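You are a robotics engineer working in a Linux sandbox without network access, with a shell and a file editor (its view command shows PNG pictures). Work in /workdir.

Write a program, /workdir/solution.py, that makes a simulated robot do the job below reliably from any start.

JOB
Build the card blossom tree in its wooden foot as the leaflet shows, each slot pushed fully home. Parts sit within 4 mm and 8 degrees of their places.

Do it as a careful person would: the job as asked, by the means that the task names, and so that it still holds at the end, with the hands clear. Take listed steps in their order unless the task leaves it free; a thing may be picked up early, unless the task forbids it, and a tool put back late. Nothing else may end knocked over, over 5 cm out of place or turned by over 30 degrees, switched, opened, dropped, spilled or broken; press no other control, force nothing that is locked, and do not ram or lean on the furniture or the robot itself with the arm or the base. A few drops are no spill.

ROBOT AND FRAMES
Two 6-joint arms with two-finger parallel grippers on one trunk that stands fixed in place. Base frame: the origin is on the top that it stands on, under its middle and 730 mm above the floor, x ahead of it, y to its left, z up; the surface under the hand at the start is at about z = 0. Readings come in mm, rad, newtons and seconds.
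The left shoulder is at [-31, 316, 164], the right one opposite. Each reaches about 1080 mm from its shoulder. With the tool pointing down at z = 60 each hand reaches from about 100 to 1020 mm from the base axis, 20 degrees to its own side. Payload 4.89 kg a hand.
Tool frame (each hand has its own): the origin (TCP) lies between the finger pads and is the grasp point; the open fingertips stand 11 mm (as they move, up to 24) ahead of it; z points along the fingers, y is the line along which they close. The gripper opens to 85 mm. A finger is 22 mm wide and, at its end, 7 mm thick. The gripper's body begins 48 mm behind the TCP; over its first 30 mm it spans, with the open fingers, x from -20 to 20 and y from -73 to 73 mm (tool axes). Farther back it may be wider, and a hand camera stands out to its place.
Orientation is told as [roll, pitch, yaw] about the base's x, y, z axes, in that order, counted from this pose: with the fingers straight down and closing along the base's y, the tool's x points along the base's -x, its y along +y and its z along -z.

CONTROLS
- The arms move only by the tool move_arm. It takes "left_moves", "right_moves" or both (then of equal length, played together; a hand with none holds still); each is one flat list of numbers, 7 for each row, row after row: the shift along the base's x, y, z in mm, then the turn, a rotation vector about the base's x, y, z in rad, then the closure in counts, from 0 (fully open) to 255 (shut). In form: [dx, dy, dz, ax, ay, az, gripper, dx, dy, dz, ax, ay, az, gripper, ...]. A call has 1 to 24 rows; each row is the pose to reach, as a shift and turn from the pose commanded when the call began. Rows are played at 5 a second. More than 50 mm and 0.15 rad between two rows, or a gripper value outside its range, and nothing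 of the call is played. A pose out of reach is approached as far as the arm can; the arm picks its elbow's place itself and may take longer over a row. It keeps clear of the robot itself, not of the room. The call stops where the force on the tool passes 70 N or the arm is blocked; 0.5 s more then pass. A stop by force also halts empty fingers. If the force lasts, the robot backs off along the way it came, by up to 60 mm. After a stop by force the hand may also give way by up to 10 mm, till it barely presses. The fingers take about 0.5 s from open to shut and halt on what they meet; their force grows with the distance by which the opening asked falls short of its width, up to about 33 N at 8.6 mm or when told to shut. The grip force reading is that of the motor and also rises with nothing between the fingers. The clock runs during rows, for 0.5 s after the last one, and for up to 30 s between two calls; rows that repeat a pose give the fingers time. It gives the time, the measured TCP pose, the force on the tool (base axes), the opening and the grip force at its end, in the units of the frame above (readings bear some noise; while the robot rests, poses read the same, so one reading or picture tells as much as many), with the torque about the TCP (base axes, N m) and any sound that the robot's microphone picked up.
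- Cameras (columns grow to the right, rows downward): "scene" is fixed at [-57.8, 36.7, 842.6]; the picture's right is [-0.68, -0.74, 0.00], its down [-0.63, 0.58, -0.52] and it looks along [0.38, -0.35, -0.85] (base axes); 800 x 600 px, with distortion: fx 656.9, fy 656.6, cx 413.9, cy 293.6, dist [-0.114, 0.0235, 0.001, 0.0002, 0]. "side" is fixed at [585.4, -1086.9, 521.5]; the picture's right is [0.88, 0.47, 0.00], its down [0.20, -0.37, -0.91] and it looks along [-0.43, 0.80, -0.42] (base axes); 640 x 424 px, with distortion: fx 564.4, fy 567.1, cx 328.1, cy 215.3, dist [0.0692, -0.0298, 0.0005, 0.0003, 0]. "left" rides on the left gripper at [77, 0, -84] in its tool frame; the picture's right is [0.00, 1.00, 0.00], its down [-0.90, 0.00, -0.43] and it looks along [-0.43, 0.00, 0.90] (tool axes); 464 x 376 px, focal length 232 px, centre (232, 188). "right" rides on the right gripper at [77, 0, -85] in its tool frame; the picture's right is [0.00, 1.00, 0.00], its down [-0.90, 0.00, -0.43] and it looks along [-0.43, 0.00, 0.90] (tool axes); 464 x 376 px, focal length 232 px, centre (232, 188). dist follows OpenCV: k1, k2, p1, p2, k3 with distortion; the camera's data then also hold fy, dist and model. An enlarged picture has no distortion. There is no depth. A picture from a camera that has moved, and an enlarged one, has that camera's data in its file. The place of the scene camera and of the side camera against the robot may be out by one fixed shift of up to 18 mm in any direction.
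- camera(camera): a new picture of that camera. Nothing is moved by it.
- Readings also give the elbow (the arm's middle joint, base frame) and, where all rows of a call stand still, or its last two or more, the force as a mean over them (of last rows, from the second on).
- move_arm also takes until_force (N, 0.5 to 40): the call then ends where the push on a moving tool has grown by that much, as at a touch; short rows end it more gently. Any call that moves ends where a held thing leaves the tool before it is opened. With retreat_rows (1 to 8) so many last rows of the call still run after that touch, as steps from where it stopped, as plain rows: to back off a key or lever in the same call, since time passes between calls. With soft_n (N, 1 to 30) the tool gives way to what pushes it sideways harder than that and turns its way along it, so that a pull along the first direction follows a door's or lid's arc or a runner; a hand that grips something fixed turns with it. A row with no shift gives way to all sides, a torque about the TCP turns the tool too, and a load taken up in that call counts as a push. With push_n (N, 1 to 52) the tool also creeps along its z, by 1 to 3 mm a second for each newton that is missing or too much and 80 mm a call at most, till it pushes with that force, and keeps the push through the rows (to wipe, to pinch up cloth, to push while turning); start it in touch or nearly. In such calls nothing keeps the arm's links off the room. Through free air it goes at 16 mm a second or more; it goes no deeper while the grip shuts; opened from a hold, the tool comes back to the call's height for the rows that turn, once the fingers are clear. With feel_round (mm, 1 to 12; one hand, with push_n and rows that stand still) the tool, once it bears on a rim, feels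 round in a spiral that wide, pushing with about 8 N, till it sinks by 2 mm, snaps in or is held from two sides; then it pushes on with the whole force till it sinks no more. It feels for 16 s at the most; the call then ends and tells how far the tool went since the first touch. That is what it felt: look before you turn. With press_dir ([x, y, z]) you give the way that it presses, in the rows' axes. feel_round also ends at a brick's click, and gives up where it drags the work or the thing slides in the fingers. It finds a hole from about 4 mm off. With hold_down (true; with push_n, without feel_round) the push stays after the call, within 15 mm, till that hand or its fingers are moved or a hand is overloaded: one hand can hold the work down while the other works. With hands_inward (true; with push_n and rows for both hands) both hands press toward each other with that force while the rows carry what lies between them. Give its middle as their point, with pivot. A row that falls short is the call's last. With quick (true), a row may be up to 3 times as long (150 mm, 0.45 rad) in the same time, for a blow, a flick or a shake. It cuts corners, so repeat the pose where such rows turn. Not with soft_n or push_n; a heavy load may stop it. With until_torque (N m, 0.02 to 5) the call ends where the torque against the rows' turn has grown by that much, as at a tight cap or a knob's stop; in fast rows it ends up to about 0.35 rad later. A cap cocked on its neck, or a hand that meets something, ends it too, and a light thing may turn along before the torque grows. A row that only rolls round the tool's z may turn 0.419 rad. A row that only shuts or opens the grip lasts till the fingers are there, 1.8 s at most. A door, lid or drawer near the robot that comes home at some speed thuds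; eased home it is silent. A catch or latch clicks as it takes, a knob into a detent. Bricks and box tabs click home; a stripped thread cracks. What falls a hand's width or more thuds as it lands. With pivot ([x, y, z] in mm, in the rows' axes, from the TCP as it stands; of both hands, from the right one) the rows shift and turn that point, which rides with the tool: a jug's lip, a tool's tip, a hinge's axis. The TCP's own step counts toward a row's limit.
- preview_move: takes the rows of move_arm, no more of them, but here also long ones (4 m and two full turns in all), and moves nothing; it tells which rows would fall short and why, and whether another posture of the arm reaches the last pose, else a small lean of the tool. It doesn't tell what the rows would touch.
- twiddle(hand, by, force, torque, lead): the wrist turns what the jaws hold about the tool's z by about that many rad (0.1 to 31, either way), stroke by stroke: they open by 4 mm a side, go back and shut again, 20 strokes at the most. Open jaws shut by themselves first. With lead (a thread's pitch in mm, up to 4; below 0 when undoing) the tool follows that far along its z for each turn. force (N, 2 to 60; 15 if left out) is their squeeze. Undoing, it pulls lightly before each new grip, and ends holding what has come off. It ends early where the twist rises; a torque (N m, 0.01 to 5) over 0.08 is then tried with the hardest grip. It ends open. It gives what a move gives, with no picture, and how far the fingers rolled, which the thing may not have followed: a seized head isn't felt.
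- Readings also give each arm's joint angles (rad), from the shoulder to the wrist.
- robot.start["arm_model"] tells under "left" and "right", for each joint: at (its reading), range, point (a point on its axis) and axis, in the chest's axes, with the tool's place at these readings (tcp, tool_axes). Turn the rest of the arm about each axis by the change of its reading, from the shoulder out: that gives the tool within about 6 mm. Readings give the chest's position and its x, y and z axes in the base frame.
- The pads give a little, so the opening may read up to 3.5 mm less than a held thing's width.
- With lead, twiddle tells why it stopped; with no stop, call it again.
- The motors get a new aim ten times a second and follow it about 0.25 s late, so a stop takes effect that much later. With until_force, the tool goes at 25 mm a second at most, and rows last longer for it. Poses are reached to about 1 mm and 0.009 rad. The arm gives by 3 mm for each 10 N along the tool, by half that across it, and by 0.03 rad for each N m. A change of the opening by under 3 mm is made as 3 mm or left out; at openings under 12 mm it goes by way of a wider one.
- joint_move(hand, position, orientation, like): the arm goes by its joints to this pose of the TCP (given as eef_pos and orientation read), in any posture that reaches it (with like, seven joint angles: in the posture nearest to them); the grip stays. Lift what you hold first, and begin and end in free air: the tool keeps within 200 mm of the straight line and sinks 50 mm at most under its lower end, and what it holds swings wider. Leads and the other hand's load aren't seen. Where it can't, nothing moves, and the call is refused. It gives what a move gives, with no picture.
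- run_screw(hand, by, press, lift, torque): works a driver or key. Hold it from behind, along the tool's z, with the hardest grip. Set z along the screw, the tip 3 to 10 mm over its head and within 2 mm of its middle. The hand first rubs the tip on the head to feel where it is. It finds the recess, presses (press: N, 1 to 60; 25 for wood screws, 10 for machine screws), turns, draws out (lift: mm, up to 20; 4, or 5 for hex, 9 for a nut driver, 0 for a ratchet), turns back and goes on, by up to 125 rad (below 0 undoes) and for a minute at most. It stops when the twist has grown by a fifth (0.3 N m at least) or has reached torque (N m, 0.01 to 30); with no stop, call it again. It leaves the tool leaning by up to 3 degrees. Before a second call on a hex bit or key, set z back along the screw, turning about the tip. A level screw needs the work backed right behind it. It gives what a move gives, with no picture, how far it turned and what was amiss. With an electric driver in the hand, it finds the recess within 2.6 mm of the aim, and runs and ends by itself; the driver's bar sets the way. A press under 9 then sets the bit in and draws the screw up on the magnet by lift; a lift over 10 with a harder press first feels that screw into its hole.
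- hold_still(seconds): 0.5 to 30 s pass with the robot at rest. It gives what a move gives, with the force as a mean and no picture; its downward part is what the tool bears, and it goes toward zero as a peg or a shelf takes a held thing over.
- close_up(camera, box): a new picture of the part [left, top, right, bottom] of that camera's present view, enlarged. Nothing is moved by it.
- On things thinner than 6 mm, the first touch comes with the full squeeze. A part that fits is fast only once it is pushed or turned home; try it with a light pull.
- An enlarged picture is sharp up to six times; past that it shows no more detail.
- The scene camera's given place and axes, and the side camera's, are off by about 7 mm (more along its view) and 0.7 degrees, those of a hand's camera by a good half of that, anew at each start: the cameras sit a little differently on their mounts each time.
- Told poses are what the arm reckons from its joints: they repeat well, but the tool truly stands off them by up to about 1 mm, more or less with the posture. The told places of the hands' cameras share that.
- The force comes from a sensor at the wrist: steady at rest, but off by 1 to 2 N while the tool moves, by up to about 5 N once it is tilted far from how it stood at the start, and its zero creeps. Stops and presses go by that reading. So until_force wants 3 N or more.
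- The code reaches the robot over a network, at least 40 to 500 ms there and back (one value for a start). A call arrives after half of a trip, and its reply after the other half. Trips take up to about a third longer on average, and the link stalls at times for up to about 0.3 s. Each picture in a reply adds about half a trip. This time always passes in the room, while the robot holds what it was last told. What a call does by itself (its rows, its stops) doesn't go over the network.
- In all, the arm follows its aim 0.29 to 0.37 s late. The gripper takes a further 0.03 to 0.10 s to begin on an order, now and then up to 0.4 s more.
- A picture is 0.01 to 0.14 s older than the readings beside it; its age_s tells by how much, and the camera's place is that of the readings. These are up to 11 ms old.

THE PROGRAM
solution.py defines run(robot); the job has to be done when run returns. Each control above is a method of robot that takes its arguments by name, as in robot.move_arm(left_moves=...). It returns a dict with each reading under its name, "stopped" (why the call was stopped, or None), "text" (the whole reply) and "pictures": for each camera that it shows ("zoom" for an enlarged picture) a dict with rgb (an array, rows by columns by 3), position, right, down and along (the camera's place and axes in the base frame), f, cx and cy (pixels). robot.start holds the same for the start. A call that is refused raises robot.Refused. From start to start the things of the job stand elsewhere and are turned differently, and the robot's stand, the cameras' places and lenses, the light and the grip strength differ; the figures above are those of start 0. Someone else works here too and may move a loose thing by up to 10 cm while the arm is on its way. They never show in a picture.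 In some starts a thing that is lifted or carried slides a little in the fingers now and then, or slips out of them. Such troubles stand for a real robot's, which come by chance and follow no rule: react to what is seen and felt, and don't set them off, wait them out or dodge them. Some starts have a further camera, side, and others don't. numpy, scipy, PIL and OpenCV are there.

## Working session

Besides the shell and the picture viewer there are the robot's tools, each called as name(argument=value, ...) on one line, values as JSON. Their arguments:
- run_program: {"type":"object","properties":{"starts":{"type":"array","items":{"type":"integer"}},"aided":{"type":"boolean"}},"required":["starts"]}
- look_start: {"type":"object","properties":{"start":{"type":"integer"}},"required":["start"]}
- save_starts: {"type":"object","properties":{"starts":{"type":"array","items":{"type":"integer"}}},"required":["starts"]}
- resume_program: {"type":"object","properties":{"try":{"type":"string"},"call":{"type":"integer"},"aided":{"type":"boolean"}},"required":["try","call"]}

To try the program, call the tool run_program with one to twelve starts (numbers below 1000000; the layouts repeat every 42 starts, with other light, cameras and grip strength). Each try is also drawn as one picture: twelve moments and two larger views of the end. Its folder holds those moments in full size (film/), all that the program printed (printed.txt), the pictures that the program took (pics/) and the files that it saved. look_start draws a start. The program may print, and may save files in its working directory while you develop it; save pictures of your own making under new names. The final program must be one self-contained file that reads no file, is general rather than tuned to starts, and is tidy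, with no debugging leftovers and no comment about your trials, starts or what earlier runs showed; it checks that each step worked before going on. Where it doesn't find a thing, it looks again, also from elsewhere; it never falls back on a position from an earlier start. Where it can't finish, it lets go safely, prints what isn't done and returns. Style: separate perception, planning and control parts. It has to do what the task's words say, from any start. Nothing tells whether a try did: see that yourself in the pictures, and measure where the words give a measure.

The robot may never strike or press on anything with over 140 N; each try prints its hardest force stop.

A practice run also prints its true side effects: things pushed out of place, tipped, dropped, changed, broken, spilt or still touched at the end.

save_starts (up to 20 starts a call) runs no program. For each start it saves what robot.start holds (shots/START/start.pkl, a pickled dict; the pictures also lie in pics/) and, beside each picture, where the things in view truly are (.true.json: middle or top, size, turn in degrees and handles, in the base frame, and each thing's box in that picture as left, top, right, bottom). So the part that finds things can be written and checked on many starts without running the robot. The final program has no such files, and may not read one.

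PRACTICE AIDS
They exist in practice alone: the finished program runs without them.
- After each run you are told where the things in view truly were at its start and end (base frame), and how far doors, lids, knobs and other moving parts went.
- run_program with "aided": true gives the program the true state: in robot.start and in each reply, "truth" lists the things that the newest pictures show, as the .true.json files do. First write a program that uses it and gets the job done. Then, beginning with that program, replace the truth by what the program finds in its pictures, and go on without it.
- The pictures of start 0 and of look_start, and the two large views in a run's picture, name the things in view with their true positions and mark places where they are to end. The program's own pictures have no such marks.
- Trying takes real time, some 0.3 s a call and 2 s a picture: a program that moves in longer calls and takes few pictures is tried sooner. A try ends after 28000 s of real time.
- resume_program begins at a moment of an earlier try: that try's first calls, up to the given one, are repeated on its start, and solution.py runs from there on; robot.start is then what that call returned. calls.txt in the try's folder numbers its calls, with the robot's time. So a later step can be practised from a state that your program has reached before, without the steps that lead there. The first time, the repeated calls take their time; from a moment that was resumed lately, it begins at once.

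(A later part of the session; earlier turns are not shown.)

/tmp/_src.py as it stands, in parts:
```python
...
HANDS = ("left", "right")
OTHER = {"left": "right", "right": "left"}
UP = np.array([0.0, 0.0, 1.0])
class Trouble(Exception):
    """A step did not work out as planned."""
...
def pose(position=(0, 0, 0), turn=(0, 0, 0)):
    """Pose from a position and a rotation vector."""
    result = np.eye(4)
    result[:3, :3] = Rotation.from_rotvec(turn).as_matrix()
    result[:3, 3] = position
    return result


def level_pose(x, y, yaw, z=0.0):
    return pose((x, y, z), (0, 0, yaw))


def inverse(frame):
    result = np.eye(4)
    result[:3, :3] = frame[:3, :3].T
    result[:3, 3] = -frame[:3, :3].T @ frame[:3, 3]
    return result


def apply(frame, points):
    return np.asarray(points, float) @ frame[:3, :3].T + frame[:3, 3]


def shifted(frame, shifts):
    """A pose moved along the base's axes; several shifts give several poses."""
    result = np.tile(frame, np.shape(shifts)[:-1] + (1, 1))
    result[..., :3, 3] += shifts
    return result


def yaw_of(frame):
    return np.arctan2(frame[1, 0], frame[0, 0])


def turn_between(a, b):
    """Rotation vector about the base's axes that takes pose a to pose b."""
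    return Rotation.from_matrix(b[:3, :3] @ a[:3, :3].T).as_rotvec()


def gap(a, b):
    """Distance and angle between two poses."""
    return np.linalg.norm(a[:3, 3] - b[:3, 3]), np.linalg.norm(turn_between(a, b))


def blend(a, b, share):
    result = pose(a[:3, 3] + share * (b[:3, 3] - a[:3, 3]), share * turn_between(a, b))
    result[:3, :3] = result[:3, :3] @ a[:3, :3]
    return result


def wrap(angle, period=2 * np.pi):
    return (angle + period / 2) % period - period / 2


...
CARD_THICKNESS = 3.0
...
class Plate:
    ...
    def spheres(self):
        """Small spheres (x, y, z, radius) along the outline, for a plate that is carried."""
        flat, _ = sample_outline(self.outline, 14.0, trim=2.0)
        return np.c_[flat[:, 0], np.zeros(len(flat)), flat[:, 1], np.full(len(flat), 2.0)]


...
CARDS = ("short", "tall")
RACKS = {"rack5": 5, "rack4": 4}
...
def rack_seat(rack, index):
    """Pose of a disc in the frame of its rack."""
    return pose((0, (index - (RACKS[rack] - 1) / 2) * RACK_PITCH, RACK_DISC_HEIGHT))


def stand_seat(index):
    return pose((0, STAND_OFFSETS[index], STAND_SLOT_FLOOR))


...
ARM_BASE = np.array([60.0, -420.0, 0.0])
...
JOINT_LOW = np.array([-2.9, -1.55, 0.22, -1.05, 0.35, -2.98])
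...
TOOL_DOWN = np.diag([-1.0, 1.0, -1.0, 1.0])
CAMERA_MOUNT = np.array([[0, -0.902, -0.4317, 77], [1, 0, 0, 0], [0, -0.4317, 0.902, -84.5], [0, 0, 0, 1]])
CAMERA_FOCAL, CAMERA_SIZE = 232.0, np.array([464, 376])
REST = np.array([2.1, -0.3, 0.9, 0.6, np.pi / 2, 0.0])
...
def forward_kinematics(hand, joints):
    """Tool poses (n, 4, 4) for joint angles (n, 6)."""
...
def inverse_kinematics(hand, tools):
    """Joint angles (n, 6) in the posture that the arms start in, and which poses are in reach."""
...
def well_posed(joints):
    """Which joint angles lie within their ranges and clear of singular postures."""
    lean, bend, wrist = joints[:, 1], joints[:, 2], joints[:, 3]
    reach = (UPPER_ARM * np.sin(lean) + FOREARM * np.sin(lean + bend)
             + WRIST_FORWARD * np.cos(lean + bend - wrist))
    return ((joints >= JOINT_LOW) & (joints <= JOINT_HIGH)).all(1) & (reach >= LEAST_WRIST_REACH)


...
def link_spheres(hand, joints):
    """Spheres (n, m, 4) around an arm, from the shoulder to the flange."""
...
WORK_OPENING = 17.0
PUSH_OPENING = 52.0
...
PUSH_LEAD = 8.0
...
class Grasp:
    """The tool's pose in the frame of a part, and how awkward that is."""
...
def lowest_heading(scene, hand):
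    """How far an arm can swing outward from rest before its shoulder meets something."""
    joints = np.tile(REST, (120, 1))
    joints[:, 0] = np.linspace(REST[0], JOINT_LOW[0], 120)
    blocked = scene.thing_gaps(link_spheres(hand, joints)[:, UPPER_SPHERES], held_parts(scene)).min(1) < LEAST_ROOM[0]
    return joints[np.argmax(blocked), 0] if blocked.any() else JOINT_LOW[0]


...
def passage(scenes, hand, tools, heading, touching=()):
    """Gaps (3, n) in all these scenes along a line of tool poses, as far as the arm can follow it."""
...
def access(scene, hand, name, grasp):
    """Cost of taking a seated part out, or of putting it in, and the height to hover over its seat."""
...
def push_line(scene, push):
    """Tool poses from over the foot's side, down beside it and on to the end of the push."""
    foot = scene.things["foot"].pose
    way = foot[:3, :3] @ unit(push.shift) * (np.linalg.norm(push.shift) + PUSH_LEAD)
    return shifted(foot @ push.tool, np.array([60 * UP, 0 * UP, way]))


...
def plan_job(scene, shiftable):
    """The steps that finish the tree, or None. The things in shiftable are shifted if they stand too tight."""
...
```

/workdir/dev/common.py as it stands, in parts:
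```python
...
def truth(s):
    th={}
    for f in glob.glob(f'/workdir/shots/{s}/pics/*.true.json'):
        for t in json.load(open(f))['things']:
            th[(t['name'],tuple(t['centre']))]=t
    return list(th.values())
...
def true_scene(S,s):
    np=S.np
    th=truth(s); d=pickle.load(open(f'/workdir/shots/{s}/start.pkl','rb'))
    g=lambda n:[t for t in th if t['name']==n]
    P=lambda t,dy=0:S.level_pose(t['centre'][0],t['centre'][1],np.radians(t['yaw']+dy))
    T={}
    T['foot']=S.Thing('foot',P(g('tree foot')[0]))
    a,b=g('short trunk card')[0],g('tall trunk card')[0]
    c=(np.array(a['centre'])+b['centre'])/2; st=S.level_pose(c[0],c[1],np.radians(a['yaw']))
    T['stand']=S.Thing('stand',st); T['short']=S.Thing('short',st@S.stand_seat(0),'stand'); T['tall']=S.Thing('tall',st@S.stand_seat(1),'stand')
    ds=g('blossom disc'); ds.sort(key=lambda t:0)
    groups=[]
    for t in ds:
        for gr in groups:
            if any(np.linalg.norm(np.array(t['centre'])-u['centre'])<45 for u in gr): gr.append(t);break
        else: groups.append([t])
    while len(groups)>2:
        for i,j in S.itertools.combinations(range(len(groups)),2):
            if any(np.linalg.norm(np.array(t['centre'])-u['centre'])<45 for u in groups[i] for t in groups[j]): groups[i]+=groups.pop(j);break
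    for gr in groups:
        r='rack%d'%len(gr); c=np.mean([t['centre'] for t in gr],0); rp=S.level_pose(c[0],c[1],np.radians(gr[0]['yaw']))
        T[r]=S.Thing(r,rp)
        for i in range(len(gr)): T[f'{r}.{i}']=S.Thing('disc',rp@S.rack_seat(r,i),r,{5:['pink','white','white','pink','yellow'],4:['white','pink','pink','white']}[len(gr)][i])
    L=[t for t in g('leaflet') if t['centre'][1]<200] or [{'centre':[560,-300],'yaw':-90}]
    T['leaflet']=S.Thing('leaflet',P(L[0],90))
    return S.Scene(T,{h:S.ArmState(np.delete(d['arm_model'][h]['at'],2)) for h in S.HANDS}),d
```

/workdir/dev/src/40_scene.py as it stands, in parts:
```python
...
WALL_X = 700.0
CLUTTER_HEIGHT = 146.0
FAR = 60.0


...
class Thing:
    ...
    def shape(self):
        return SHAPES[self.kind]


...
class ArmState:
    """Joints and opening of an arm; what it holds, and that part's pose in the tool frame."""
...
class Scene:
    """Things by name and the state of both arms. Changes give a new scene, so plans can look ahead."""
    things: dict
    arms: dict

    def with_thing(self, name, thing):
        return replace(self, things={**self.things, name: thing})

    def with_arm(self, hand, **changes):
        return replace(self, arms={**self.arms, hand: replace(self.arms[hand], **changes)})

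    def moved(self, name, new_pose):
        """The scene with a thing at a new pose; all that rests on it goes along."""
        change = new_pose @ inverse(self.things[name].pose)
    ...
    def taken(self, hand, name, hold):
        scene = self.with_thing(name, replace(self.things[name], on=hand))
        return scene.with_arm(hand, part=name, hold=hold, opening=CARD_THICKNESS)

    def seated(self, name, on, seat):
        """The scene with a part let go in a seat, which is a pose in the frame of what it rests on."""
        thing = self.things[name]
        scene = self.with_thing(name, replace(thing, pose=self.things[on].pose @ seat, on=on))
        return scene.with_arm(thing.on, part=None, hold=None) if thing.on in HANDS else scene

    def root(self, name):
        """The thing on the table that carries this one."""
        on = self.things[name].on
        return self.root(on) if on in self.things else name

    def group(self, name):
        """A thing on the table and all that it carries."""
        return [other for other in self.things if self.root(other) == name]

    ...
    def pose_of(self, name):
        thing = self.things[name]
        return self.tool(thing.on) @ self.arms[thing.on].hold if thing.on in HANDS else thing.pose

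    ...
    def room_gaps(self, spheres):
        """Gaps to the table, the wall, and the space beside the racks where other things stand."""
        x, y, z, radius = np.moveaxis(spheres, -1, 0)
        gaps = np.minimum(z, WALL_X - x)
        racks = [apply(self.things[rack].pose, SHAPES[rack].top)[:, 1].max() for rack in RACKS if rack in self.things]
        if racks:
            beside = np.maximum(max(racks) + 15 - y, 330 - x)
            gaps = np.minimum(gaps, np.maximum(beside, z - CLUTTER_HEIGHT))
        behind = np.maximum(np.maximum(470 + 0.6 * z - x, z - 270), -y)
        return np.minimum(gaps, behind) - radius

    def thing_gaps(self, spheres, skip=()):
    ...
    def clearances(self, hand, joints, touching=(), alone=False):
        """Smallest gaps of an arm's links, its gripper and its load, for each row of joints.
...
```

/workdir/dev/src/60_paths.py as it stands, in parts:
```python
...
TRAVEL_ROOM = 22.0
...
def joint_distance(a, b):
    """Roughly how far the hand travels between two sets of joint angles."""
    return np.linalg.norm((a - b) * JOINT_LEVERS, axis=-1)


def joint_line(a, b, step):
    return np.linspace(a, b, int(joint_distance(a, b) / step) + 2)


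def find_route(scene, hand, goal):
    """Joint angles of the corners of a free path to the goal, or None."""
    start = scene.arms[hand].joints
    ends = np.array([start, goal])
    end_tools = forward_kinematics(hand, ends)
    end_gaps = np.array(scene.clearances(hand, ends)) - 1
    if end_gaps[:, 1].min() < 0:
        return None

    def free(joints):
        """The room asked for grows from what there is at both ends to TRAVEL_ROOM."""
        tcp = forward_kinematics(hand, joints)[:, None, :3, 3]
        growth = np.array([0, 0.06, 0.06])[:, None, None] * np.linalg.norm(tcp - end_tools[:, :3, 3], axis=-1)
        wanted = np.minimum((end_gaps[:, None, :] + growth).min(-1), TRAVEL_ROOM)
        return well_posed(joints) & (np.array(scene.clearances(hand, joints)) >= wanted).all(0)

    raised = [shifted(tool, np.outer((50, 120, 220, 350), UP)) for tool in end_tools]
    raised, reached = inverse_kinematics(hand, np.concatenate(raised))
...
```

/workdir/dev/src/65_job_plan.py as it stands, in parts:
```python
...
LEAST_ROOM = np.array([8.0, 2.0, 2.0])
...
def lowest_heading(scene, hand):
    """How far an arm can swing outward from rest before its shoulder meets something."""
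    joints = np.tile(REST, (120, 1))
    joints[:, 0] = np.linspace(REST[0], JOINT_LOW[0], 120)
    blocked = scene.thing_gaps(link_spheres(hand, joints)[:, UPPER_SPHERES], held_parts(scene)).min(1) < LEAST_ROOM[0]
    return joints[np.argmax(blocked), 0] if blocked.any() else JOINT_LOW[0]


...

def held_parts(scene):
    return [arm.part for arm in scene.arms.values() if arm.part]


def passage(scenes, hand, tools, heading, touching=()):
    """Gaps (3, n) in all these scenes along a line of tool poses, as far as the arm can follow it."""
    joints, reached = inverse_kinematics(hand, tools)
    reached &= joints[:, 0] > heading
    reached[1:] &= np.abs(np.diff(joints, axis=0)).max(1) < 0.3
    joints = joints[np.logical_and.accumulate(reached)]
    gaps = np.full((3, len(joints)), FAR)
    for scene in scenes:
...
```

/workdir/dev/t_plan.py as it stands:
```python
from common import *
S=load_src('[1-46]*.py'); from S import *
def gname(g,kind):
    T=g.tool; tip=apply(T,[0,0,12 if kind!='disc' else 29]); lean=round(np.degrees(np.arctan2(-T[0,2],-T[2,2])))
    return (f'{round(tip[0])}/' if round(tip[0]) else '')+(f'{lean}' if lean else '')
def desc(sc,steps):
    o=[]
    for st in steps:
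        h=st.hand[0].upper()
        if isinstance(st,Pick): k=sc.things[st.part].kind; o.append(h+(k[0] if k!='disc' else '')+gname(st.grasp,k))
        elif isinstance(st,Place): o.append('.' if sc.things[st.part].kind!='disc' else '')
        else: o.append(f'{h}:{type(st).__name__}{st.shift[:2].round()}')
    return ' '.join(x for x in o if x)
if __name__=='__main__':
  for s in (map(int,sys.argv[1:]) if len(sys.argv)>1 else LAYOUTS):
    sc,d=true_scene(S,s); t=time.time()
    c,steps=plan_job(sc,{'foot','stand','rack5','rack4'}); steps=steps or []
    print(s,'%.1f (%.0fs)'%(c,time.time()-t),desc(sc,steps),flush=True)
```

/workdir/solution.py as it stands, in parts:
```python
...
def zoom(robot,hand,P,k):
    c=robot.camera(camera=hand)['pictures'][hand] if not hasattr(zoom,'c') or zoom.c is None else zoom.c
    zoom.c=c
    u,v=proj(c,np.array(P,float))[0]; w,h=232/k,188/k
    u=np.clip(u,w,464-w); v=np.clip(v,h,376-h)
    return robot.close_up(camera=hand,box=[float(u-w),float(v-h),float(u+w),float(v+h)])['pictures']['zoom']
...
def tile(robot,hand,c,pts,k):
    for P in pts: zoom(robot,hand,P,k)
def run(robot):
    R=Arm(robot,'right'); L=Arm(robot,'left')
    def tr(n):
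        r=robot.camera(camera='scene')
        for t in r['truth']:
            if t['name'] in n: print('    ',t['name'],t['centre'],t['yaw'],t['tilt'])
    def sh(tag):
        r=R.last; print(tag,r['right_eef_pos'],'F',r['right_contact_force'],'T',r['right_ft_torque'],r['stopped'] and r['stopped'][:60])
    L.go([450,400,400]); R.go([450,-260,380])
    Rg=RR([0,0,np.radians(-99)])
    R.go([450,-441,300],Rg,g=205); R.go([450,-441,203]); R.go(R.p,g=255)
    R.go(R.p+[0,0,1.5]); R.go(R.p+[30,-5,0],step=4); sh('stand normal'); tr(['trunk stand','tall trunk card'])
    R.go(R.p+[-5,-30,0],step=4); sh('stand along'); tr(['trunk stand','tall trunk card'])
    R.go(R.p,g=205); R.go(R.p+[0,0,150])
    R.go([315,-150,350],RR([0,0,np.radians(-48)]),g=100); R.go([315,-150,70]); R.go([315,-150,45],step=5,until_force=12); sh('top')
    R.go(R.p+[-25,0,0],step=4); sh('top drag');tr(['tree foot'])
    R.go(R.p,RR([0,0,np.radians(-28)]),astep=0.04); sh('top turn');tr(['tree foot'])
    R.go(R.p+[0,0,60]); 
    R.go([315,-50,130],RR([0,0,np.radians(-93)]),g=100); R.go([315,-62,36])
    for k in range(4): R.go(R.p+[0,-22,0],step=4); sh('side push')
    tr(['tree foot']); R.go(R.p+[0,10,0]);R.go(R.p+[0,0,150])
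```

```bash
cd /workdir/dev/src; python - <<'EOF'
p='40_scene.py'; s=open(p).read()
s=s.replace('''        gaps = np.minimum(z, WALL_X - x)
''','''        gaps = np.minimum(z, WALL_X - x)
        if not self.known():
            shoulder_zone = 270 - np.hypot(x - ARM_BASE[0], np.abs(y) + ARM_BASE[1])
            gaps = np.minimum(gaps, np.maximum(z - UNSEEN_HEIGHT, np.where(shoulder_zone > 0, z, -z)))
''')
s=s.replace('''    def root(self, name):''','''    def known(self):
        """Whether all things on the table have been found."""
        return all(name in self.things for name in ROOTS)

    def root(self, name):''')
s=s.replace("FAR = 60.0\n",'UNSEEN_HEIGHT = 270.0\nFAR = 60.0\nROOTS = ("foot", "stand", "rack5", "rack4", "leaflet")\n')
s=s.replace('''            shoulder_zone = 270 - np.hypot(x - ARM_BASE[0], np.abs(y) + ARM_BASE[1])
            gaps = np.minimum(gaps, np.maximum(z - UNSEEN_HEIGHT, np.where(shoulder_zone > 0, z, -z)))
''','''            near_base = np.hypot(x - ARM_BASE[0], np.abs(y) + ARM_BASE[1]) < 270
            gaps = np.minimum(gaps, z - np.where(near_base, 0, UNSEEN_HEIGHT))
''')
open(p,'w').write(s)
p='60_paths.py'; s=open(p).read()
s=s.replace('''    if end_gaps[:, 1].min() < 0:
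        return None
''','''    if end_gaps[:, 1].min() < 0:
        return None
    least_heading = JOINT_LOW[0] if scene.known() else ends[:, 0].min() - 0.01
''').replace('''        return well_posed(joints) & (np.array(scene.clearances(hand, joints)) >= wanted).all(0)
''','''        roomy = (np.array(scene.clearances(hand, joints)) >= wanted).all(0)
        return roomy & well_posed(joints) & (joints[:, 0] >= least_heading)
''')
s+='''

def route_rows(scene, hand, route):
    """Tool poses at even times along a route: slower where it is tight, and eased at its corners."""
    rows = []
    for a, b in zip(route, route[1:]):
        joints = joint_line(a, b, 10.0)
        tools = forward_kinematics(hand, joints)
        stride = np.clip(1.5 * np.min(scene.clearances(hand, joints)[1:], axis=0), 15, 44)[1:]
        shifts, turns = np.array([gap(*pair) for pair in zip(tools, tools[1:])]).T
        swings = np.abs(joints[1] - joints[0]).max()
        times = np.r_[0, np.cumsum(np.maximum(np.maximum(shifts / stride, turns / 0.11), swings / 0.14))]
        count = int(times[-1]) + 3
        speeds = np.minimum(1, 0.36 * np.minimum(np.arange(count) + 1, count - np.arange(count)))
        shares = np.interp(np.cumsum(speeds) / speeds.sum() * times[-1], times, np.linspace(0, 1, len(times)))
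        rows += list(forward_kinematics(hand, a + np.outer(shares, b - a)))
        rows.append(rows[-1])
    return rows


def viewing_tool(target, distance, azimuth, slope):
    """Tool pose whose camera looks at the target along an azimuth; slope is its angle from straight down."""
    camera = level_pose(target[0], target[1], azimuth, target[2]) @ pose(turn=(0, -slope, 0))
    camera = camera @ np.array([[0, 1, 0, 0], [1, 0, 0, 0], [0, 0, -1, distance], [0, 0, 0, 1]])
    return camera @ inverse(CAMERA_MOUNT)


def reachable(scene, hand, tool, room=TRAVEL_ROOM):
    """Whether a hand can stand at this pose with room around it."""
    scene = replace(scene)
    heading = lowest_heading(scene, hand) if scene.known() else scene.arms[hand].joints[0]
    gaps = passage([scene], hand, [tool], heading)
    return gaps.size > 0 and gaps[1:].min() >= room
'''
open(p,'w').write(s)
EOF
cat > 70_control.py <<'EOF'


# ======================================================================================
# Control
# ======================================================================================

FULL_OPENING = 85.0
ROWS_PER_CALL = 20
LEAST_HELD_WIDTH = 1.0


class Lost(Trouble):
    """The part is no longer between the fingers."""


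class Arms:
    """Moves the arms and grippers, and keeps the latest readings."""

    def __init__(self, robot):
        self.robot = robot
        self.reading = robot.start
        self.closure = dict.fromkeys(HANDS, 0)
        self.holding = dict.fromkeys(HANDS, False)

    def tool(self, hand):
        turn = Rotation.from_euler("xyz", self.reading[f"{hand}_orientation"]).as_rotvec()
        return pose(self.reading[f"{hand}_eef_pos"], turn) @ TOOL_DOWN

    def joints(self, hand):
        return inverse_kinematics(hand, self.tool(hand))[0][0]

    def force(self, hand):
        return np.array(self.reading[f"{hand}_contact_force"], float)

    def width(self, hand):
        return self.reading[f"{hand}_width"]

    def play(self, hand, tools, until_force=None):
        """Moves the tool through these poses. Tells whether it ended early at a touch."""
        origin = self.tool(hand)
        guard = {"until_force": until_force} if until_force else {}
        for first in range(0, len(tools), ROWS_PER_CALL):
            batch = tools[first:first + ROWS_PER_CALL]
            rows = [np.r_[tool[:3, 3] - origin[:3, 3], turn_between(origin, tool), self.closure[hand]] for tool in batch]
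            try:
                self.reading = self.robot.move_arm(**{f"{hand}_moves": np.ravel(rows).tolist()}, **guard)
            except self.robot.Refused as refusal:
                raise Trouble(f"a move was refused: {refusal}")
            if self.holding[hand] and self.width(hand) < LEAST_HELD_WIDTH:
                self.holding[hand] = False
                raise Lost(f"the part slipped out of the {hand} hand")
            stopped = self.reading["stopped"]
            if stopped and guard and "as much as was asked" in stopped:
                return True
            if stopped:
                raise Trouble(f"the {hand} arm was stopped: {stopped}")
            origin = batch[-1]
            if gap(self.tool(hand), origin)[0] > 12:
                raise Trouble(f"the {hand} arm fell short of its aim")
        return False

    def slide(self, hand, target, stride=12.0, until_force=None):
        """Moves the tool in a straight line. Tells whether it ended early at a touch."""
        origin = self.tool(hand)
        distance, angle = gap(origin, target)
        count = int(max(distance / stride, angle / 0.06)) + 1
        return self.play(hand, [blend(origin, target, (row + 1) / count) for row in range(count)], until_force)

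    def settle(self, hand, target):
        """Brings the tool to a pose close by, as exactly as the readings tell."""
        for _ in range(3):
            distance, angle = gap(self.tool(hand), target)
            if distance < 0.25 and angle < 0.002:
                return
            self.slide(hand, target, stride=6.0)

    def open(self, hand, opening):
        self.holding[hand] = False
        closure = round(255 * (1 - opening / FULL_OPENING))
        if closure != self.closure[hand]:
            self.closure[hand] = closure
            self.play(hand, [self.tool(hand)] * 2)

    def grip(self, hand):
        """Shuts the fingers. Tells whether they hold something as thick as a card."""
        self.open(hand, 0.0)
        self.holding[hand] = LEAST_HELD_WIDTH < self.width(hand) < CARD_THICKNESS + 1.5
        return self.holding[hand]
EOF
cat > 80_job.py <<'EOF'


# ======================================================================================
# The job
# ======================================================================================

SURVEY_VIEWS = [((270, 30, 0), 480, -0.5, 0.3), ((260, -230, 0), 520, -0.6, 0.25),
                ((280, -480, 0), 600, -1.9, 0.35), ((380, -250, 60), 480, -0.2, 0.6)]


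class Changed(Trouble):
    """Things are no longer where the plan has them."""


class Job:
    def __init__(self, robot):
        self.arms = Arms(robot)
        self.sight = Sight(robot)
        self.table = Scene({}, {hand: ArmState(self.arms.joints(hand)) for hand in HANDS})
        self.shiftable = {"foot", "stand", *RACKS}
        self.calibrated = set()

    @property
    def scene(self):
        """The table as last seen, with the arms as they stand now."""
        scene = self.table
        for hand in HANDS:
            scene = scene.with_arm(hand, joints=self.arms.joints(hand), opening=max(self.arms.width(hand), 3.0))
        return scene

    # Getting about

    def go(self, hand, joints):
        route = find_route(self.scene, hand, joints)
        if route is None:
            raise Trouble(f"no free path for the {hand} arm")
        self.arms.play(hand, route_rows(self.scene, hand, route))

    def rest(self, hand):
        if joint_distance(self.arms.joints(hand)[:5].tolist() + [0], REST) > 60:
            self.go(hand, np.r_[REST[:5], np.clip(self.arms.joints(hand)[5], -1.5, 1.5)])

    def travel(self, hand, tool):
        self.rest(OTHER[hand])
        joints, reached = inverse_kinematics(hand, tool)
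        if not reached[0]:
            raise Trouble(f"a pose is out of the {hand} arm's reach")
        self.go(hand, joints[0])

    # Looking

    def survey(self):
        for hand in HANDS:
            self.arms.open(hand, WORK_OPENING)
            self.arms.slide(hand, shifted(self.arms.tool(hand), 150 * UP), stride=30)
        self.rest("left")
        pictures = []
        for view in SURVEY_VIEWS:
            self.travel("left", viewing_tool(*view))
            pictures.append(self.sight.picture(self.scene, "left"))
            pictures.append(self.sight.picture(self.scene, "left", zoom=1.6))
        self.table = self.sight.find_all(self.scene, pictures)

    def calibrate(self, hand):
        things = self.table.things
        middle = 0.65 * things["foot"].pose[:3, 3] + 0.35 * things["rack5"].pose[:3, 3] + 30 * UP
        pictures = []
        for index, azimuth in enumerate(np.radians(np.arange(-150, 151, 60))):
            for distance in ((240, 300, 380, 450), (380, 450, 300))[index % 2]:
                tool = viewing_tool(middle, distance, azimuth, 0.45)
                if reachable(self.scene, hand, tool):
                    self.travel(hand, tool)
                    pictures.append(self.sight.picture(self.scene, hand))
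                    break
        self.table = self.sight.calibrate(self.scene, hand, pictures)
        self.calibrated.add(hand)

    def look(self, hand, name):
        root = self.table.root(name)
        before = self.table.things[name].pose
        self.table = self.sight.refine(self.scene, root, [self.sight.picture(self.scene, hand, root)])
        distance, angle = gap(before, self.table.things[name].pose)
        if distance > 8 or angle > 0.1:
            raise Changed(f"the {root} has moved")

    # Steps

    def hover_height(self, scene, hand, name, grasp):
        rise = access(scene, hand, name, grasp)[1]
        if rise is None:
            raise Changed(f"no room at the seat of {name}")
        return rise

    def take_hold(self, hand, name, grasp):
        """Shuts the fingers on a seated part, and tells the height that frees it."""
        rise = self.hover_height(self.scene, hand, name, grasp)
        self.arms.open(hand, WORK_OPENING)
        self.travel(hand, shifted(self.table.things[name].pose @ grasp.tool, rise * UP))
        self.look(hand, name)
        low = self.table.things[name].pose @ grasp.tool
        self.arms.settle(hand, shifted(low, rise * UP))
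        if self.arms.slide(hand, low, stride=5.0, until_force=6):
            raise Trouble(f"the fingers met something on their way to {name}")
        self.arms.settle(hand, low)
        if not self.arms.grip(hand):
            raise Trouble(f"the fingers missed {name}")
        return rise

    def pick(self, step):
        rise = self.take_hold(step.hand, step.part, step.grasp)
        self.table = self.table.taken(step.hand, step.part, inverse(step.grasp.tool))
        self.arms.slide(step.hand, shifted(self.arms.tool(step.hand), rise * UP), stride=8.0)

    def place(self, step):
        hand = step.hand
        grasp = Grasp(inverse(self.table.arms[hand].hold), 0.0)

        def seat_tool():
            return self.table.things[step.on].pose @ step.seat @ grasp.tool

        rise = self.hover_height(self.scene.seated(step.part, step.on, step.seat), hand, step.part, grasp)
        self.travel(hand, shifted(seat_tool(), rise * UP))
        self.look(hand, step.on)
        self.arms.settle(hand, shifted(seat_tool(), rise * UP))
        self.insert(hand, seat_tool(), rise)
        self.arms.open(hand, WORK_OPENING)
        self.table = self.table.seated(step.part, step.on, step.seat)
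        self.arms.slide(hand, shifted(self.arms.tool(hand), rise * UP), stride=10.0)

    def insert(self, hand, low, rise):
        unloaded = self.arms.force(hand)
        touched = self.arms.slide(hand, shifted(low, 27 * UP), stride=4.0, until_force=5)
        touched = touched or self.arms.slide(hand, shifted(low, -2 * UP), stride=2.0, until_force=5)
        left = self.arms.tool(hand)[2, 3] - low[2, 3]
        print("  insert", touched, round(left, 1), (self.arms.force(hand) - unloaded).round(1))
        if left > 7:
            self.arms.slide(hand, shifted(low, rise * UP), stride=8.0)
            raise Trouble("the part bears on the rim of its slot")

    def push_foot(self, step):
        hand = step.hand
        self.shiftable.discard("foot")
        self.arms.open(hand, PUSH_OPENING)
        self.travel(hand, push_line(self.table, step)[0])
        self.look(hand, "foot")
        high, low, end = push_line(self.table, step)
        self.arms.settle(hand, high)
        if self.arms.slide(hand, low, stride=5.0, until_force=6):
            raise Trouble("the fingers met something on their way to the foot's side")
        self.arms.slide(hand, end, stride=4.0, until_force=30)
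        self.table = self.table.moved("foot", self.table.things["foot"].pose @ pose(step.shift))
        back = blend(end, low, PUSH_LEAD / gap(low, end)[0])
        self.arms.slide(hand, back)
        self.arms.slide(hand, shifted(back, 60 * UP))
        self.look(hand, "foot")

    def drag(self, step):
        hand, root = step.hand, self.table.root(step.part)
        self.shiftable.discard(root)
        rise = self.take_hold(hand, step.part, step.grasp)
        frame = self.table.things[root].pose
        self.arms.slide(hand, shifted(self.arms.tool(hand), 1.5 * UP))
        self.arms.slide(hand, shifted(self.arms.tool(hand), frame[:3, :3] @ step.shift), stride=3.0, until_force=12)
        self.table = self.table.moved(root, frame @ pose(step.shift))
        self.arms.open(hand, WORK_OPENING)
        self.arms.slide(hand, shifted(self.arms.tool(hand), rise * UP), stride=10.0)
        self.look(hand, step.part)

    def perform(self, step):
        {Pick: self.pick, Place: self.place, PushFoot: self.push_foot, Drag: self.drag}[type(step)](step)

    def recover(self):
        for hand in HANDS:
            part = self.table.arms[hand].part
            if part and not self.arms.holding[hand]:
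                self.table = self.table.with_thing(part, self.sight.last_seat[part]).with_arm(hand, part=None, hold=None)
            if not self.arms.holding[hand]:
                self.arms.open(hand, WORK_OPENING)
            if self.arms.tool(hand)[2, 3] < 300:
                self.arms.slide(hand, shifted(self.arms.tool(hand), 30 * UP))

    def build(self):
        self.survey()
        for _ in range(6):
            try:
                cost, steps = plan_job(self.scene, self.shiftable)
                if steps is None:
                    print("no plan")
                    return
                for hand in {step.hand for step in steps} - self.calibrated:
                    self.calibrate(hand)
                for step in steps:
                    self.perform(step)
                break
            except Trouble as trouble:
                print("trouble:", trouble)
                self.recover()
        for azimuth in (-0.8, -2.4, 0.8):
            tool = viewing_tool(self.table.things["foot"].pose[:3, 3] + 140 * UP, 330, azimuth, 0.8)
            if reachable(self.scene, "left", tool):
                self.travel("left", tool)
                self.look("left", "foot")
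        for hand in HANDS:
            self.rest(hand)


def run(robot):
    Job(robot).build()
EOF
cd ..; cat > stub_aided.py <<'EOF'


# ---------------- development stub: truth instead of perception ----------------
import pickle, time
LOG=[]
class Sight:
    def __init__(self, robot):
        self.robot=robot; self.truth=[]; self.last_seat={}; self.seen=[]
    def picture(self, scene, hand, root=None, zoom=1.0):
        camera=scene.tool(hand)@CAMERA_MOUNT
        box=np.r_[CAMERA_SIZE/2*(1-1/zoom),CAMERA_SIZE/2*(1+1/zoom)]
        if root:
            P=np.concatenate([apply(scene.things[n].pose, scene.things[n].shape.top if isinstance(scene.things[n].shape,Box) else scene.things[n].shape.spheres()[:,:3]) for n in scene.group(root)])
            L=apply(inverse(camera),P); L=L[L[:,2]>30]; uv=L[:,:2]/L[:,2:]*CAMERA_FOCAL+CAMERA_SIZE/2
            lo,hi=np.clip(uv.min(0)-14,0,CAMERA_SIZE),np.clip(uv.max(0)+14,0,CAMERA_SIZE)
            half=CAMERA_SIZE/2*((hi-lo)/CAMERA_SIZE).max(); mid=np.clip((lo+hi)/2,half,CAMERA_SIZE-half); box=np.r_[mid-half,mid+half]
        if box[2]-box[0]>440: r=self.robot.camera(camera=hand); pic=r['pictures'][hand]
        else: r=self.robot.close_up(camera=hand,box=box.tolist()); pic=r['pictures']['zoom']
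        self.truth=r.get('truth',[]); self.seen+=self.truth
        LOG.append(dict(hand=hand,root=root,zoom=zoom,truth=self.truth,clock=r['clock'],
            things={n:(t.kind,t.pose,t.on,t.colour) for n,t in scene.things.items()},arms={h:(a.joints,a.opening,a.part,a.hold) for h,a in scene.arms.items()}))
        part=scene.arms[hand].part
        if part:
            t=self.match(scene,part,scene.pose_of(part),40)
            if t:
                d=np.array(t['centre'])-apply(scene.pose_of(part),scene.things[part].shape.centre)
                if np.abs(d).max()>2.2 or t['tilt']>1: print('  HELD',part,d.round(1),'tilt',t['tilt'],'yaw',t['yaw'],round(np.degrees(yaw_of(scene.pose_of(part)))))
        return pic
    NAMES={'foot':'tree foot','short':'short trunk card','tall':'tall trunk card','disc':'blossom disc','stand':'trunk stand','leaflet':'leaflet'}
    def match(self,scene,name,frame,limit,truth=None):
        thing=scene.things[name]; c=apply(frame,thing.shape.centre)
        L=[t for t in truth or self.truth if t['name']==self.NAMES.get(thing.kind) and np.linalg.norm(t['centre']-c)<limit]
        return min(L,key=lambda t:np.linalg.norm(t['centre']-c)) if L else None
    def find_all(self, scene, pictures):
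        th=list({(t['name'],tuple(t['centre'])):t for t in self.seen+self.robot.start['truth']}.values())
        g=lambda n:[t for t in th if t['name']==n]
        P=lambda t,dy=0:level_pose(t['centre'][0],t['centre'][1],np.radians(t['yaw']+dy))
        T={'foot':Thing('foot',P(g('tree foot')[0]))}
        a,b=g('short trunk card')[0],g('tall trunk card')[0]
        c=(np.array(a['centre'])+b['centre'])/2; st=level_pose(c[0],c[1],np.radians(a['yaw']))
        T['stand']=Thing('stand',st); T['short']=Thing('short',st@stand_seat(0),'stand'); T['tall']=Thing('tall',st@stand_seat(1),'stand')
        groups=[[t] for t in g('blossom disc')]
        while len(groups)>2:
            i,j=min(itertools.combinations(range(len(groups)),2),key=lambda ij:min(np.linalg.norm(np.array(t['centre'])-u['centre']) for u in groups[ij[0]] for t in groups[ij[1]]))
            groups[i]+=groups.pop(j)
        for gr in groups:
            r='rack%d'%len(gr); C=np.array([t['centre'] for t in gr]); c=C.mean(0); v=np.linalg.svd(C-c)[2][0]; v*=np.sign(v[0]); rp=level_pose(c[0],c[1],np.arctan2(v[1],v[0])-np.pi/2)
            T[r]=Thing(r,rp)
            for i in range(len(gr)): T[f'{r}.{i}']=Thing('disc',rp@rack_seat(r,i),r,{5:['pink','white','white','pink','yellow'],4:['white','pink','pink','white']}[len(gr)][i])
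        T['leaflet']=Thing('leaflet',P(min(g('leaflet'),key=lambda t:t['centre'][1]),90))
        self.last_seat=dict(T)
        return replace(scene,things=T)
    def calibrate(self, scene, hand, pictures):
        print('calibrate',hand,len(pictures)); return scene
    def refine(self, scene, root, pictures):
        for n in scene.group(root):
            th=scene.things[n]
            if th.on in CARDS: continue
            t=self.match(scene,n,th.pose,19 if th.kind=='disc' else 150)
            if not t:
                continue
            d=np.array(t['centre'])-apply(th.pose,th.shape.centre); dy=wrap(np.radians(t['yaw'])-yaw_of(th.pose),np.pi/2 if n=='foot' else np.pi)
            if np.abs(d).max()>3 or abs(dy)>0.03: print('  MOVED',n,d.round(1),round(np.degrees(dy),1))
            if th.on in RACKS and np.abs(d).max()<1.2: continue
            if n=='tall' and th.on=='foot' or n=='short' and scene.things['tall'].on=='foot': continue
            d[2]=0; new=shifted(th.pose,d)
            if abs(dy)>0.0088: new=new@level_pose(0,0,dy)
            scene=scene.moved(n,new)
            if th.on not in ('foot',): self.last_seat[n]=scene.things[n]
        return scene
_perform=Job.perform
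def perform(self,step):
    print(f"{self.arms.reading['clock']:.0f}s {step.hand[0]} {type(step).__name__} {getattr(step,'part','')}",end=' ' if isinstance(step,Place) else '\n' if not isinstance(step,Pick) else '; ')
    try: _perform(self,step)
    except Lost:
        r=self.arms.robot.camera(camera=step.hand); print('LOST at',self.arms.tool(step.hand)[:3,3],[(t['name'][:5],t['centre'],t['yaw'],t['tilt']) for t in r['truth'] if t['name'] in('blossom disc','short trunk card','tall trunk card')]); raise
Job.perform=perform
def run(robot):
    t=time.time(); job=Job(robot)
    try: job.build()
    finally:
        pickle.dump(LOG,open('log.pkl','wb')); print('real',round(time.time()-t),'clock',job.arms.reading['clock'])
EOF
cat > build.sh <<'EOF'
#!/bin/sh
# usage: build.sh [extra files appended]
cd /workdir/dev; cat src/[1-9]*.py "$@" > /workdir/solution.py
EOF
chmod +x build.sh
cat > mock.py <<'EOF'
"""Kinematic stand-in for the robot: checks row limits and collisions of the program's motions."""
from common import *
import numpy as np
class Refused(Exception): pass
class Mock:
    Refused=Refused
    def __init__(m,S,s):
        m.S=S; m.sc,m.d=true_scene(S,s); m.T={h:m.sc.tool(h) for h in S.HANDS}; m.w={h:85. for h in S.HANDS}; m.clock=0; m.calls=0; m.pics=0; m.job=None; m.worst=np.full(3,99.)
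        m.start=m.read(); m.start['truth']=truth(s)
    def read(m,stopped=None):
        S=m.S; r={'stopped':stopped,'clock':m.clock,'truth':[]}
        for h in S.HANDS:
            r[h+'_eef_pos']=m.T[h][:3,3].tolist(); r[h+'_orientation']=S.Rotation.from_matrix((m.T[h]@S.TOOL_DOWN)[:3,:3]).as_euler('xyz').tolist(); r[h+'_width']=m.w[h]; r[h+'_contact_force']=[0,0,0]
        return r
    def move_arm(m,left_moves=None,right_moves=None,until_force=None):
        S=m.S; h='left' if left_moves else 'right'; rows=np.reshape(left_moves or right_moves,(-1,7)); m.calls+=1
        d=np.diff(np.r_[np.zeros((1,7)),rows],axis=0)
        if len(rows)>24 or np.linalg.norm(d[:,:3],axis=1).max()>50 or np.linalg.norm(d[:,3:6],axis=1).max()>0.15: raise Refused(f'row limit {np.linalg.norm(d[:,:3],axis=1).max()} {np.linalg.norm(d[:,3:6],axis=1).max()}')
        T0=m.T[h]; Ts=[]
        for r in rows:
            T=S.pose(T0[:3,3]+r[:3],r[3:6]); T[:3,:3]=T[:3,:3]@T0[:3,:3]; Ts.append(T)
        q,ok=S.inverse_kinematics(h,Ts)
        if not ok.all(): print('   ill-posed rows',h,q[~ok][0].round(2))
        m.T[h]=Ts[-1]; m.w[h]=max(85*(1-rows[-1,6]/255),2.5); m.clock+=len(rows)*0.2+0.7
        return m.read()
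    def camera(m,camera):
        m.pics+=1; r=m.read(); r['pictures']={camera:None,'zoom':None}; return r
    def close_up(m,camera,box): return m.camera(camera)
if __name__=='__main__':
    import importlib.util,io,contextlib
    spec=importlib.util.spec_from_file_location('S','/workdir/solution.py'); S=importlib.util.module_from_spec(spec); sys.modules['S']=S; spec.loader.exec_module(S)
    os.chdir('/tmp')
    for s in map(int,sys.argv[1:]):
        m=Mock(S,s); t=time.time(); o=io.StringIO()
        with contextlib.redirect_stdout(o):
            try: S.run(m)
            except Exception as e:
                import traceback; print('trouble EXC',traceback.format_exc()[-600:])
        L=o.getvalue().split('\n')
        print(s,'calls',m.calls,'pics',m.pics,'clock',round(m.clock),'real',round(time.time()-t),'inserts',o.getvalue().count('insert'),[l[-90:] for l in L if any(k in l for k in('trouble','ill-','no plan','Error'))][:3],[l for l in L if l.startswith('calib')],flush=True)
EOF
./build.sh stub_aided.py; export OMP_NUM_THREADS=1 OPENBLAS_NUM_THREADS=1; python mock.py 11 0
```

```text
11 calls 10 pics 4 clock 25 real 0 inserts 0 ['trouble EXC ack (most recent call last):'] []
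0 calls 10 pics 4 clock 28 real 0 inserts 0 ['trouble EXC ack (most recent call last):'] []
```

```bash
cd /workdir/dev; sed -i "s/print('trouble EXC',traceback.format_exc()\[-600:\])/print('trouble EXC',repr(e)); sys.stderr.write(traceback.format_exc()[-700:])/" mock.py; export OMP_NUM_THREADS=1 OPENBLAS_NUM_THREADS=1; python mock.py 11
```

```text
11 calls 10 pics 4 clock 25 real 0 inserts 0 ['trouble EXC Trouble("a pose is out of the left arm\'s reach")'] []Traceback (most recent call last):
  File "/workdir/dev/mock.py", line 36, in <module>
    try: S.run(m)
         ~~~~~^^^
  File "/workdir/solution.py", line 1405, in run
    try: job.build()
         ~~~~~~~~~^^
  File "/workdir/solution.py", line 1300, in build
    self.survey()
    ~~~~~~~~~~~^^
  File "/workdir/solution.py", line 1176, in survey
    self.travel("left", viewing_tool(*view))
    ~~~~~~~~~~~^^^^^^^^^^^^^^^^^^^^^^^^^^^^^
  File "/workdir/solution.py", line 1164, in travel
    raise Trouble(f"a pose is out of the {hand} arm's reach")
S.Trouble: a pose is out of the left arm's reach
```

```bash
cd /workdir/dev; python - <<'EOF'
p='src/80_job.py'; s=open(p).read()
a=s.index("SURVEY_VIEWS = "); b=s.index("\n\n\nclass Changed")
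s=s[:a]+'''SURVEY_VIEWS = [((280, 20, 0), 500, -0.5, 0.3), ((300, -280, 0), 560, -0.9, 0.42),
                ((270, -500, 0), 640, -1.95, 0.62), ((230, -230, 0), 560, -2.6, 0.45)]'''+s[b:]
open(p,'w').write(s)
EOF
./build.sh stub_aided.py; export OMP_NUM_THREADS=1 OPENBLAS_NUM_THREADS=1; (timeout 570 python mock.py $(seq 0 2 34) 38 40 > /tmp/a.txt 2>/tmp/a.err &  timeout 570 python mock.py $(seq 1 2 41) > /tmp/b.txt 2>/tmp/b.err; wait); sort -n /tmp/a.txt /tmp/b.txt | sed "s/'calibrate //g"; head -c 1500 /tmp/a.err
```

```text
0 calls 172 pics 46 clock 495 real 15 inserts 11 [] [right 6', left 6']
1 calls 167 pics 44 clock 481 real 11 inserts 11 [] [left 6', right 6']
2 calls 12 pics 8 clock 33 real 2 inserts 0 ['no plan'] []
3 calls 158 pics 44 clock 451 real 9 inserts 11 [] [left 6', right 6']
4 calls 12 pics 8 clock 32 real 2 inserts 0 ['no plan'] []
5 calls 150 pics 44 clock 410 real 9 inserts 11 [] [left 6', right 6']
6 calls 163 pics 44 clock 468 real 10 inserts 11 [] [right 6', left 6']
7 calls 154 pics 44 clock 426 real 10 inserts 11 [] [left 6', right 6']
8 calls 12 pics 8 clock 34 real 3 inserts 0 ['no plan'] []
9 calls 156 pics 44 clock 435 real 12 inserts 11 [] [left 6', right 5']
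10 calls 164 pics 43 clock 462 real 13 inserts 11 [] [right 5', left 6']
11 calls 165 pics 44 clock 461 real 12 inserts 11 [] [left 6', right 5']
12 calls 156 pics 44 clock 429 real 10 inserts 11 [] [right 6', left 6']
13 calls 153 pics 43 clock 424 real 9 inserts 11 [] [left 6', right 5']
14 calls 52 pics 24 clock 169 real 102 inserts 1 ['135s r Pick tall; trouble: no free path for the right arm', '142s r Pick tall; trouble: no free path for the right arm', '142s r Pick tall; trouble: no free path for the right arm'] [right 6', left 6']
15 calls 155 pics 44 clock 440 real 11 inserts 11 [] [left 5', right 6']
16 calls 165 pics 44 clock 477 real 12 inserts 11 [] [right 5', left 6']
17 calls 156 pics 44 clock 440 real 9 inserts 11 [] [left 6', right 5']
18 calls 158 pics 44 clock 447 real 11 inserts 11 [] [right 5', left 6']
19 calls 155 pics 44 clock 432 real 10 inserts 11 [] [left 6', right 6']
20 calls 12 pics 8 clock 35 real 0 inserts 0 ["trouble EXC ValueError('min() iterable argument is empty')"] []
21 calls 162 pics 45 clock 454 real 11 inserts 11 [] [left 6', right 6']
22 calls 164 pics 44 clock 478 real 12 inserts 11 [] [right 6', left 6']
23 calls 163 pics 44 clock 476 real 10 inserts 11 [] [left 6', right 6']
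24 calls 12 pics 8 clock 34 real 3 inserts 0 ['no plan'] []
25 calls 165 pics 44 clock 475 real 10 inserts 11 [] [left 6', right 6']
26 calls 172 pics 44 clock 500 real 12 inserts 11 [] [right 6', left 6']
27 calls 164 pics 44 clock 462 real 12 inserts 11 [] [left 6', right 5']
28 calls 144 pics 37 clock 392 real 7 inserts 11 [] [left 6']
29 calls 12 pics 8 clock 33 real 0 inserts 0 ["trouble EXC ValueError('min() iterable argument is empty')"] []
30 calls 161 pics 44 clock 458 real 11 inserts 11 [] [right 5', left 6']
31 calls 12 pics 8 clock 34 real 3 inserts 0 ['no plan'] []
32 calls 156 pics 43 clock 446 real 9 inserts 11 [] [right 5', left 6']
33 calls 165 pics 44 clock 483 real 10 inserts 11 [] [left 6', right 6']
34 calls 137 pics 38 clock 373 real 8 inserts 11 [] [left 6']
35 calls 154 pics 43 clock 431 real 14 inserts 11 [] [left 6', right 5']
37 calls 158 pics 44 clock 441 real 10 inserts 11 [] [left 6', right 6']
38 calls 162 pics 44 clock 464 real 9 inserts 11 [] [right 5', left 6']
39 calls 152 pics 43 clock 417 real 9 inserts 11 [] [left 6', right 5']
40 calls 12 pics 8 clock 33 real 2 inserts 0 ['no plan'] []
41 calls 153 pics 43 clock 420 real 10 inserts 11 [] [left 6', right 5']
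File "/workdir/dev/mock.py", line 36, in <module>
    try: S.run(m)
         ~~~~~^^^
  File "/workdir/solution.py", line 1405, in run
    try: job.build()
         ~~~~~~~~~^^
  File "/workdir/solution.py", line 1300, in build
    self.survey()
    ~~~~~~~~~~~^^
  File "/workdir/solution.py", line 1179, in survey
    self.table = self.sight.find_all(self.scene, pictures)
                 ~~~~~~~~~~~~~~~~~~~^^^^^^^^^^^^^^^^^^^^^^
  File "/workdir/solution.py", line 1375, in find_all
    T['leaflet']=Thing('leaflet',P(min(g('leaflet'),key=lambda t:t['centre'][1]),90))
                                   ~~~^^^^^^^^^^^^^^^^^^^^^^^^^^^^^^^^^^^^^^^^^^
ValueError: min() iterable argument is empty
```

```bash
cd /workdir/dev; python - <<'EOF'
p='src/40_scene.py'; s=open(p).read()
s=s.replace('''    def known(self):
        """Whether all things on the table have been found."""
        return all(name in self.things for name in ROOTS)

''','').replace("    arms: dict\n","    arms: dict\n    known: bool = True\n").replace("if not self.known():","if not self.known:")
s=s.replace('''"""Things by name and the state of both arms. Changes give a new scene, so plans can look ahead."""''','''"""Things by name, the state of both arms, and whether all things on the table have been found.

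    Changes give a new scene, so plans can look ahead.
    """''')
open(p,'w').write(s)
p='src/60_paths.py'; s=open(p).read()
s=s.replace("scene.known()","scene.known")
s=s.replace('''    least_heading = JOINT''','''    end_gaps[0] = np.minimum(end_gaps[0], shoulder_gaps(scene, hand, np.linspace(*ends[:, 0], 60)).min() - 1)
    least_heading = JOINT''')
s=s.replace('''def find_route(''','''def held_parts(scene):
    return [arm.part for arm in scene.arms.values() if arm.part]


def shoulder_gaps(scene, hand, headings):
    """Gaps between the things on the table and the shoulder of an upright arm that swings round."""
    joints = np.c_[headings, np.tile(REST[1:], (len(headings), 1))]
    return scene.thing_gaps(link_spheres(hand, joints)[:, UPPER_SPHERES], held_parts(scene)).min(1)


def find_route(''')
s=s.replace("    scene = replace(scene)\n","")
open(p,'w').write(s)
p='src/65_job_plan.py'; s=open(p).read()
s=s.replace('''def held_parts(scene):
    return [arm.part for arm in scene.arms.values() if arm.part]


''','')
s=s.replace('''    joints = np.tile(REST, (120, 1))
    joints[:, 0] = np.linspace(REST[0], JOINT_LOW[0], 120)
    blocked = scene.thing_gaps(link_spheres(hand, joints)[:, UPPER_SPHERES], held_parts(scene)).min(1) < LEAST_ROOM[0]
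    return joints[np.argmax(blocked), 0] if blocked.any() else JOINT_LOW[0]''','''    headings = np.linspace(REST[0], JOINT_LOW[0], 120)
    blocked = shoulder_gaps(scene, hand, headings) < LEAST_ROOM[0]
    return headings[np.argmax(blocked)] if blocked.any() else JOINT_LOW[0]''')
open(p,'w').write(s)
p='src/80_job.py'; s=open(p).read()
s=s.replace("for hand in HANDS})\n        self.shiftable","for hand in HANDS}, known=False)\n        self.shiftable")
open(p,'w').write(s)
p='stub_aided.py'; s=open(p).read()
s=s.replace("replace(scene,things=T)","replace(scene,things=T,known=True)").replace("min(g('leaflet'),key","min([t for t in g('leaflet') if t['centre'][1]<200] or [{'centre':[560,-300],'yaw':-90}],key")
open(p,'w').write(s)
EOF
./build.sh stub_aided.py; export OMP_NUM_THREADS=1 OPENBLAS_NUM_THREADS=1; (timeout 570 python mock.py 2 4 8 14 20 > /tmp/a.txt 2>/tmp/a.err &  timeout 570 python mock.py 24 29 31 40 > /tmp/b.txt 2>/tmp/b.err; wait); sort -n /tmp/a.txt /tmp/b.txt | sed "s/'calibrate //g"; head -c 1500 /tmp/a.err
```

```text
2 calls 172 pics 44 clock 503 real 22 inserts 11 [] [right 4', left 6']
4 calls 152 pics 40 clock 406 real 18 inserts 11 [] [left 6']
8 calls 174 pics 46 clock 490 real 28 inserts 11 [] [right 6', left 6']
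14 calls 159 pics 44 clock 444 real 10 inserts 11 [] [right 6', left 6']
20 calls 167 pics 39 clock 498 real 13 inserts 11 [] [right 5', left 3']
24 calls 168 pics 46 clock 471 real 34 inserts 11 [] [right 6', left 6']
29 calls 160 pics 44 clock 450 real 11 inserts 11 [] [right 6', left 6']
31 calls 181 pics 47 clock 510 real 23 inserts 11 [] [right 5', left 6']
40 calls 171 pics 46 clock 479 real 18 inserts 11 [] [right 6', left 6']
```

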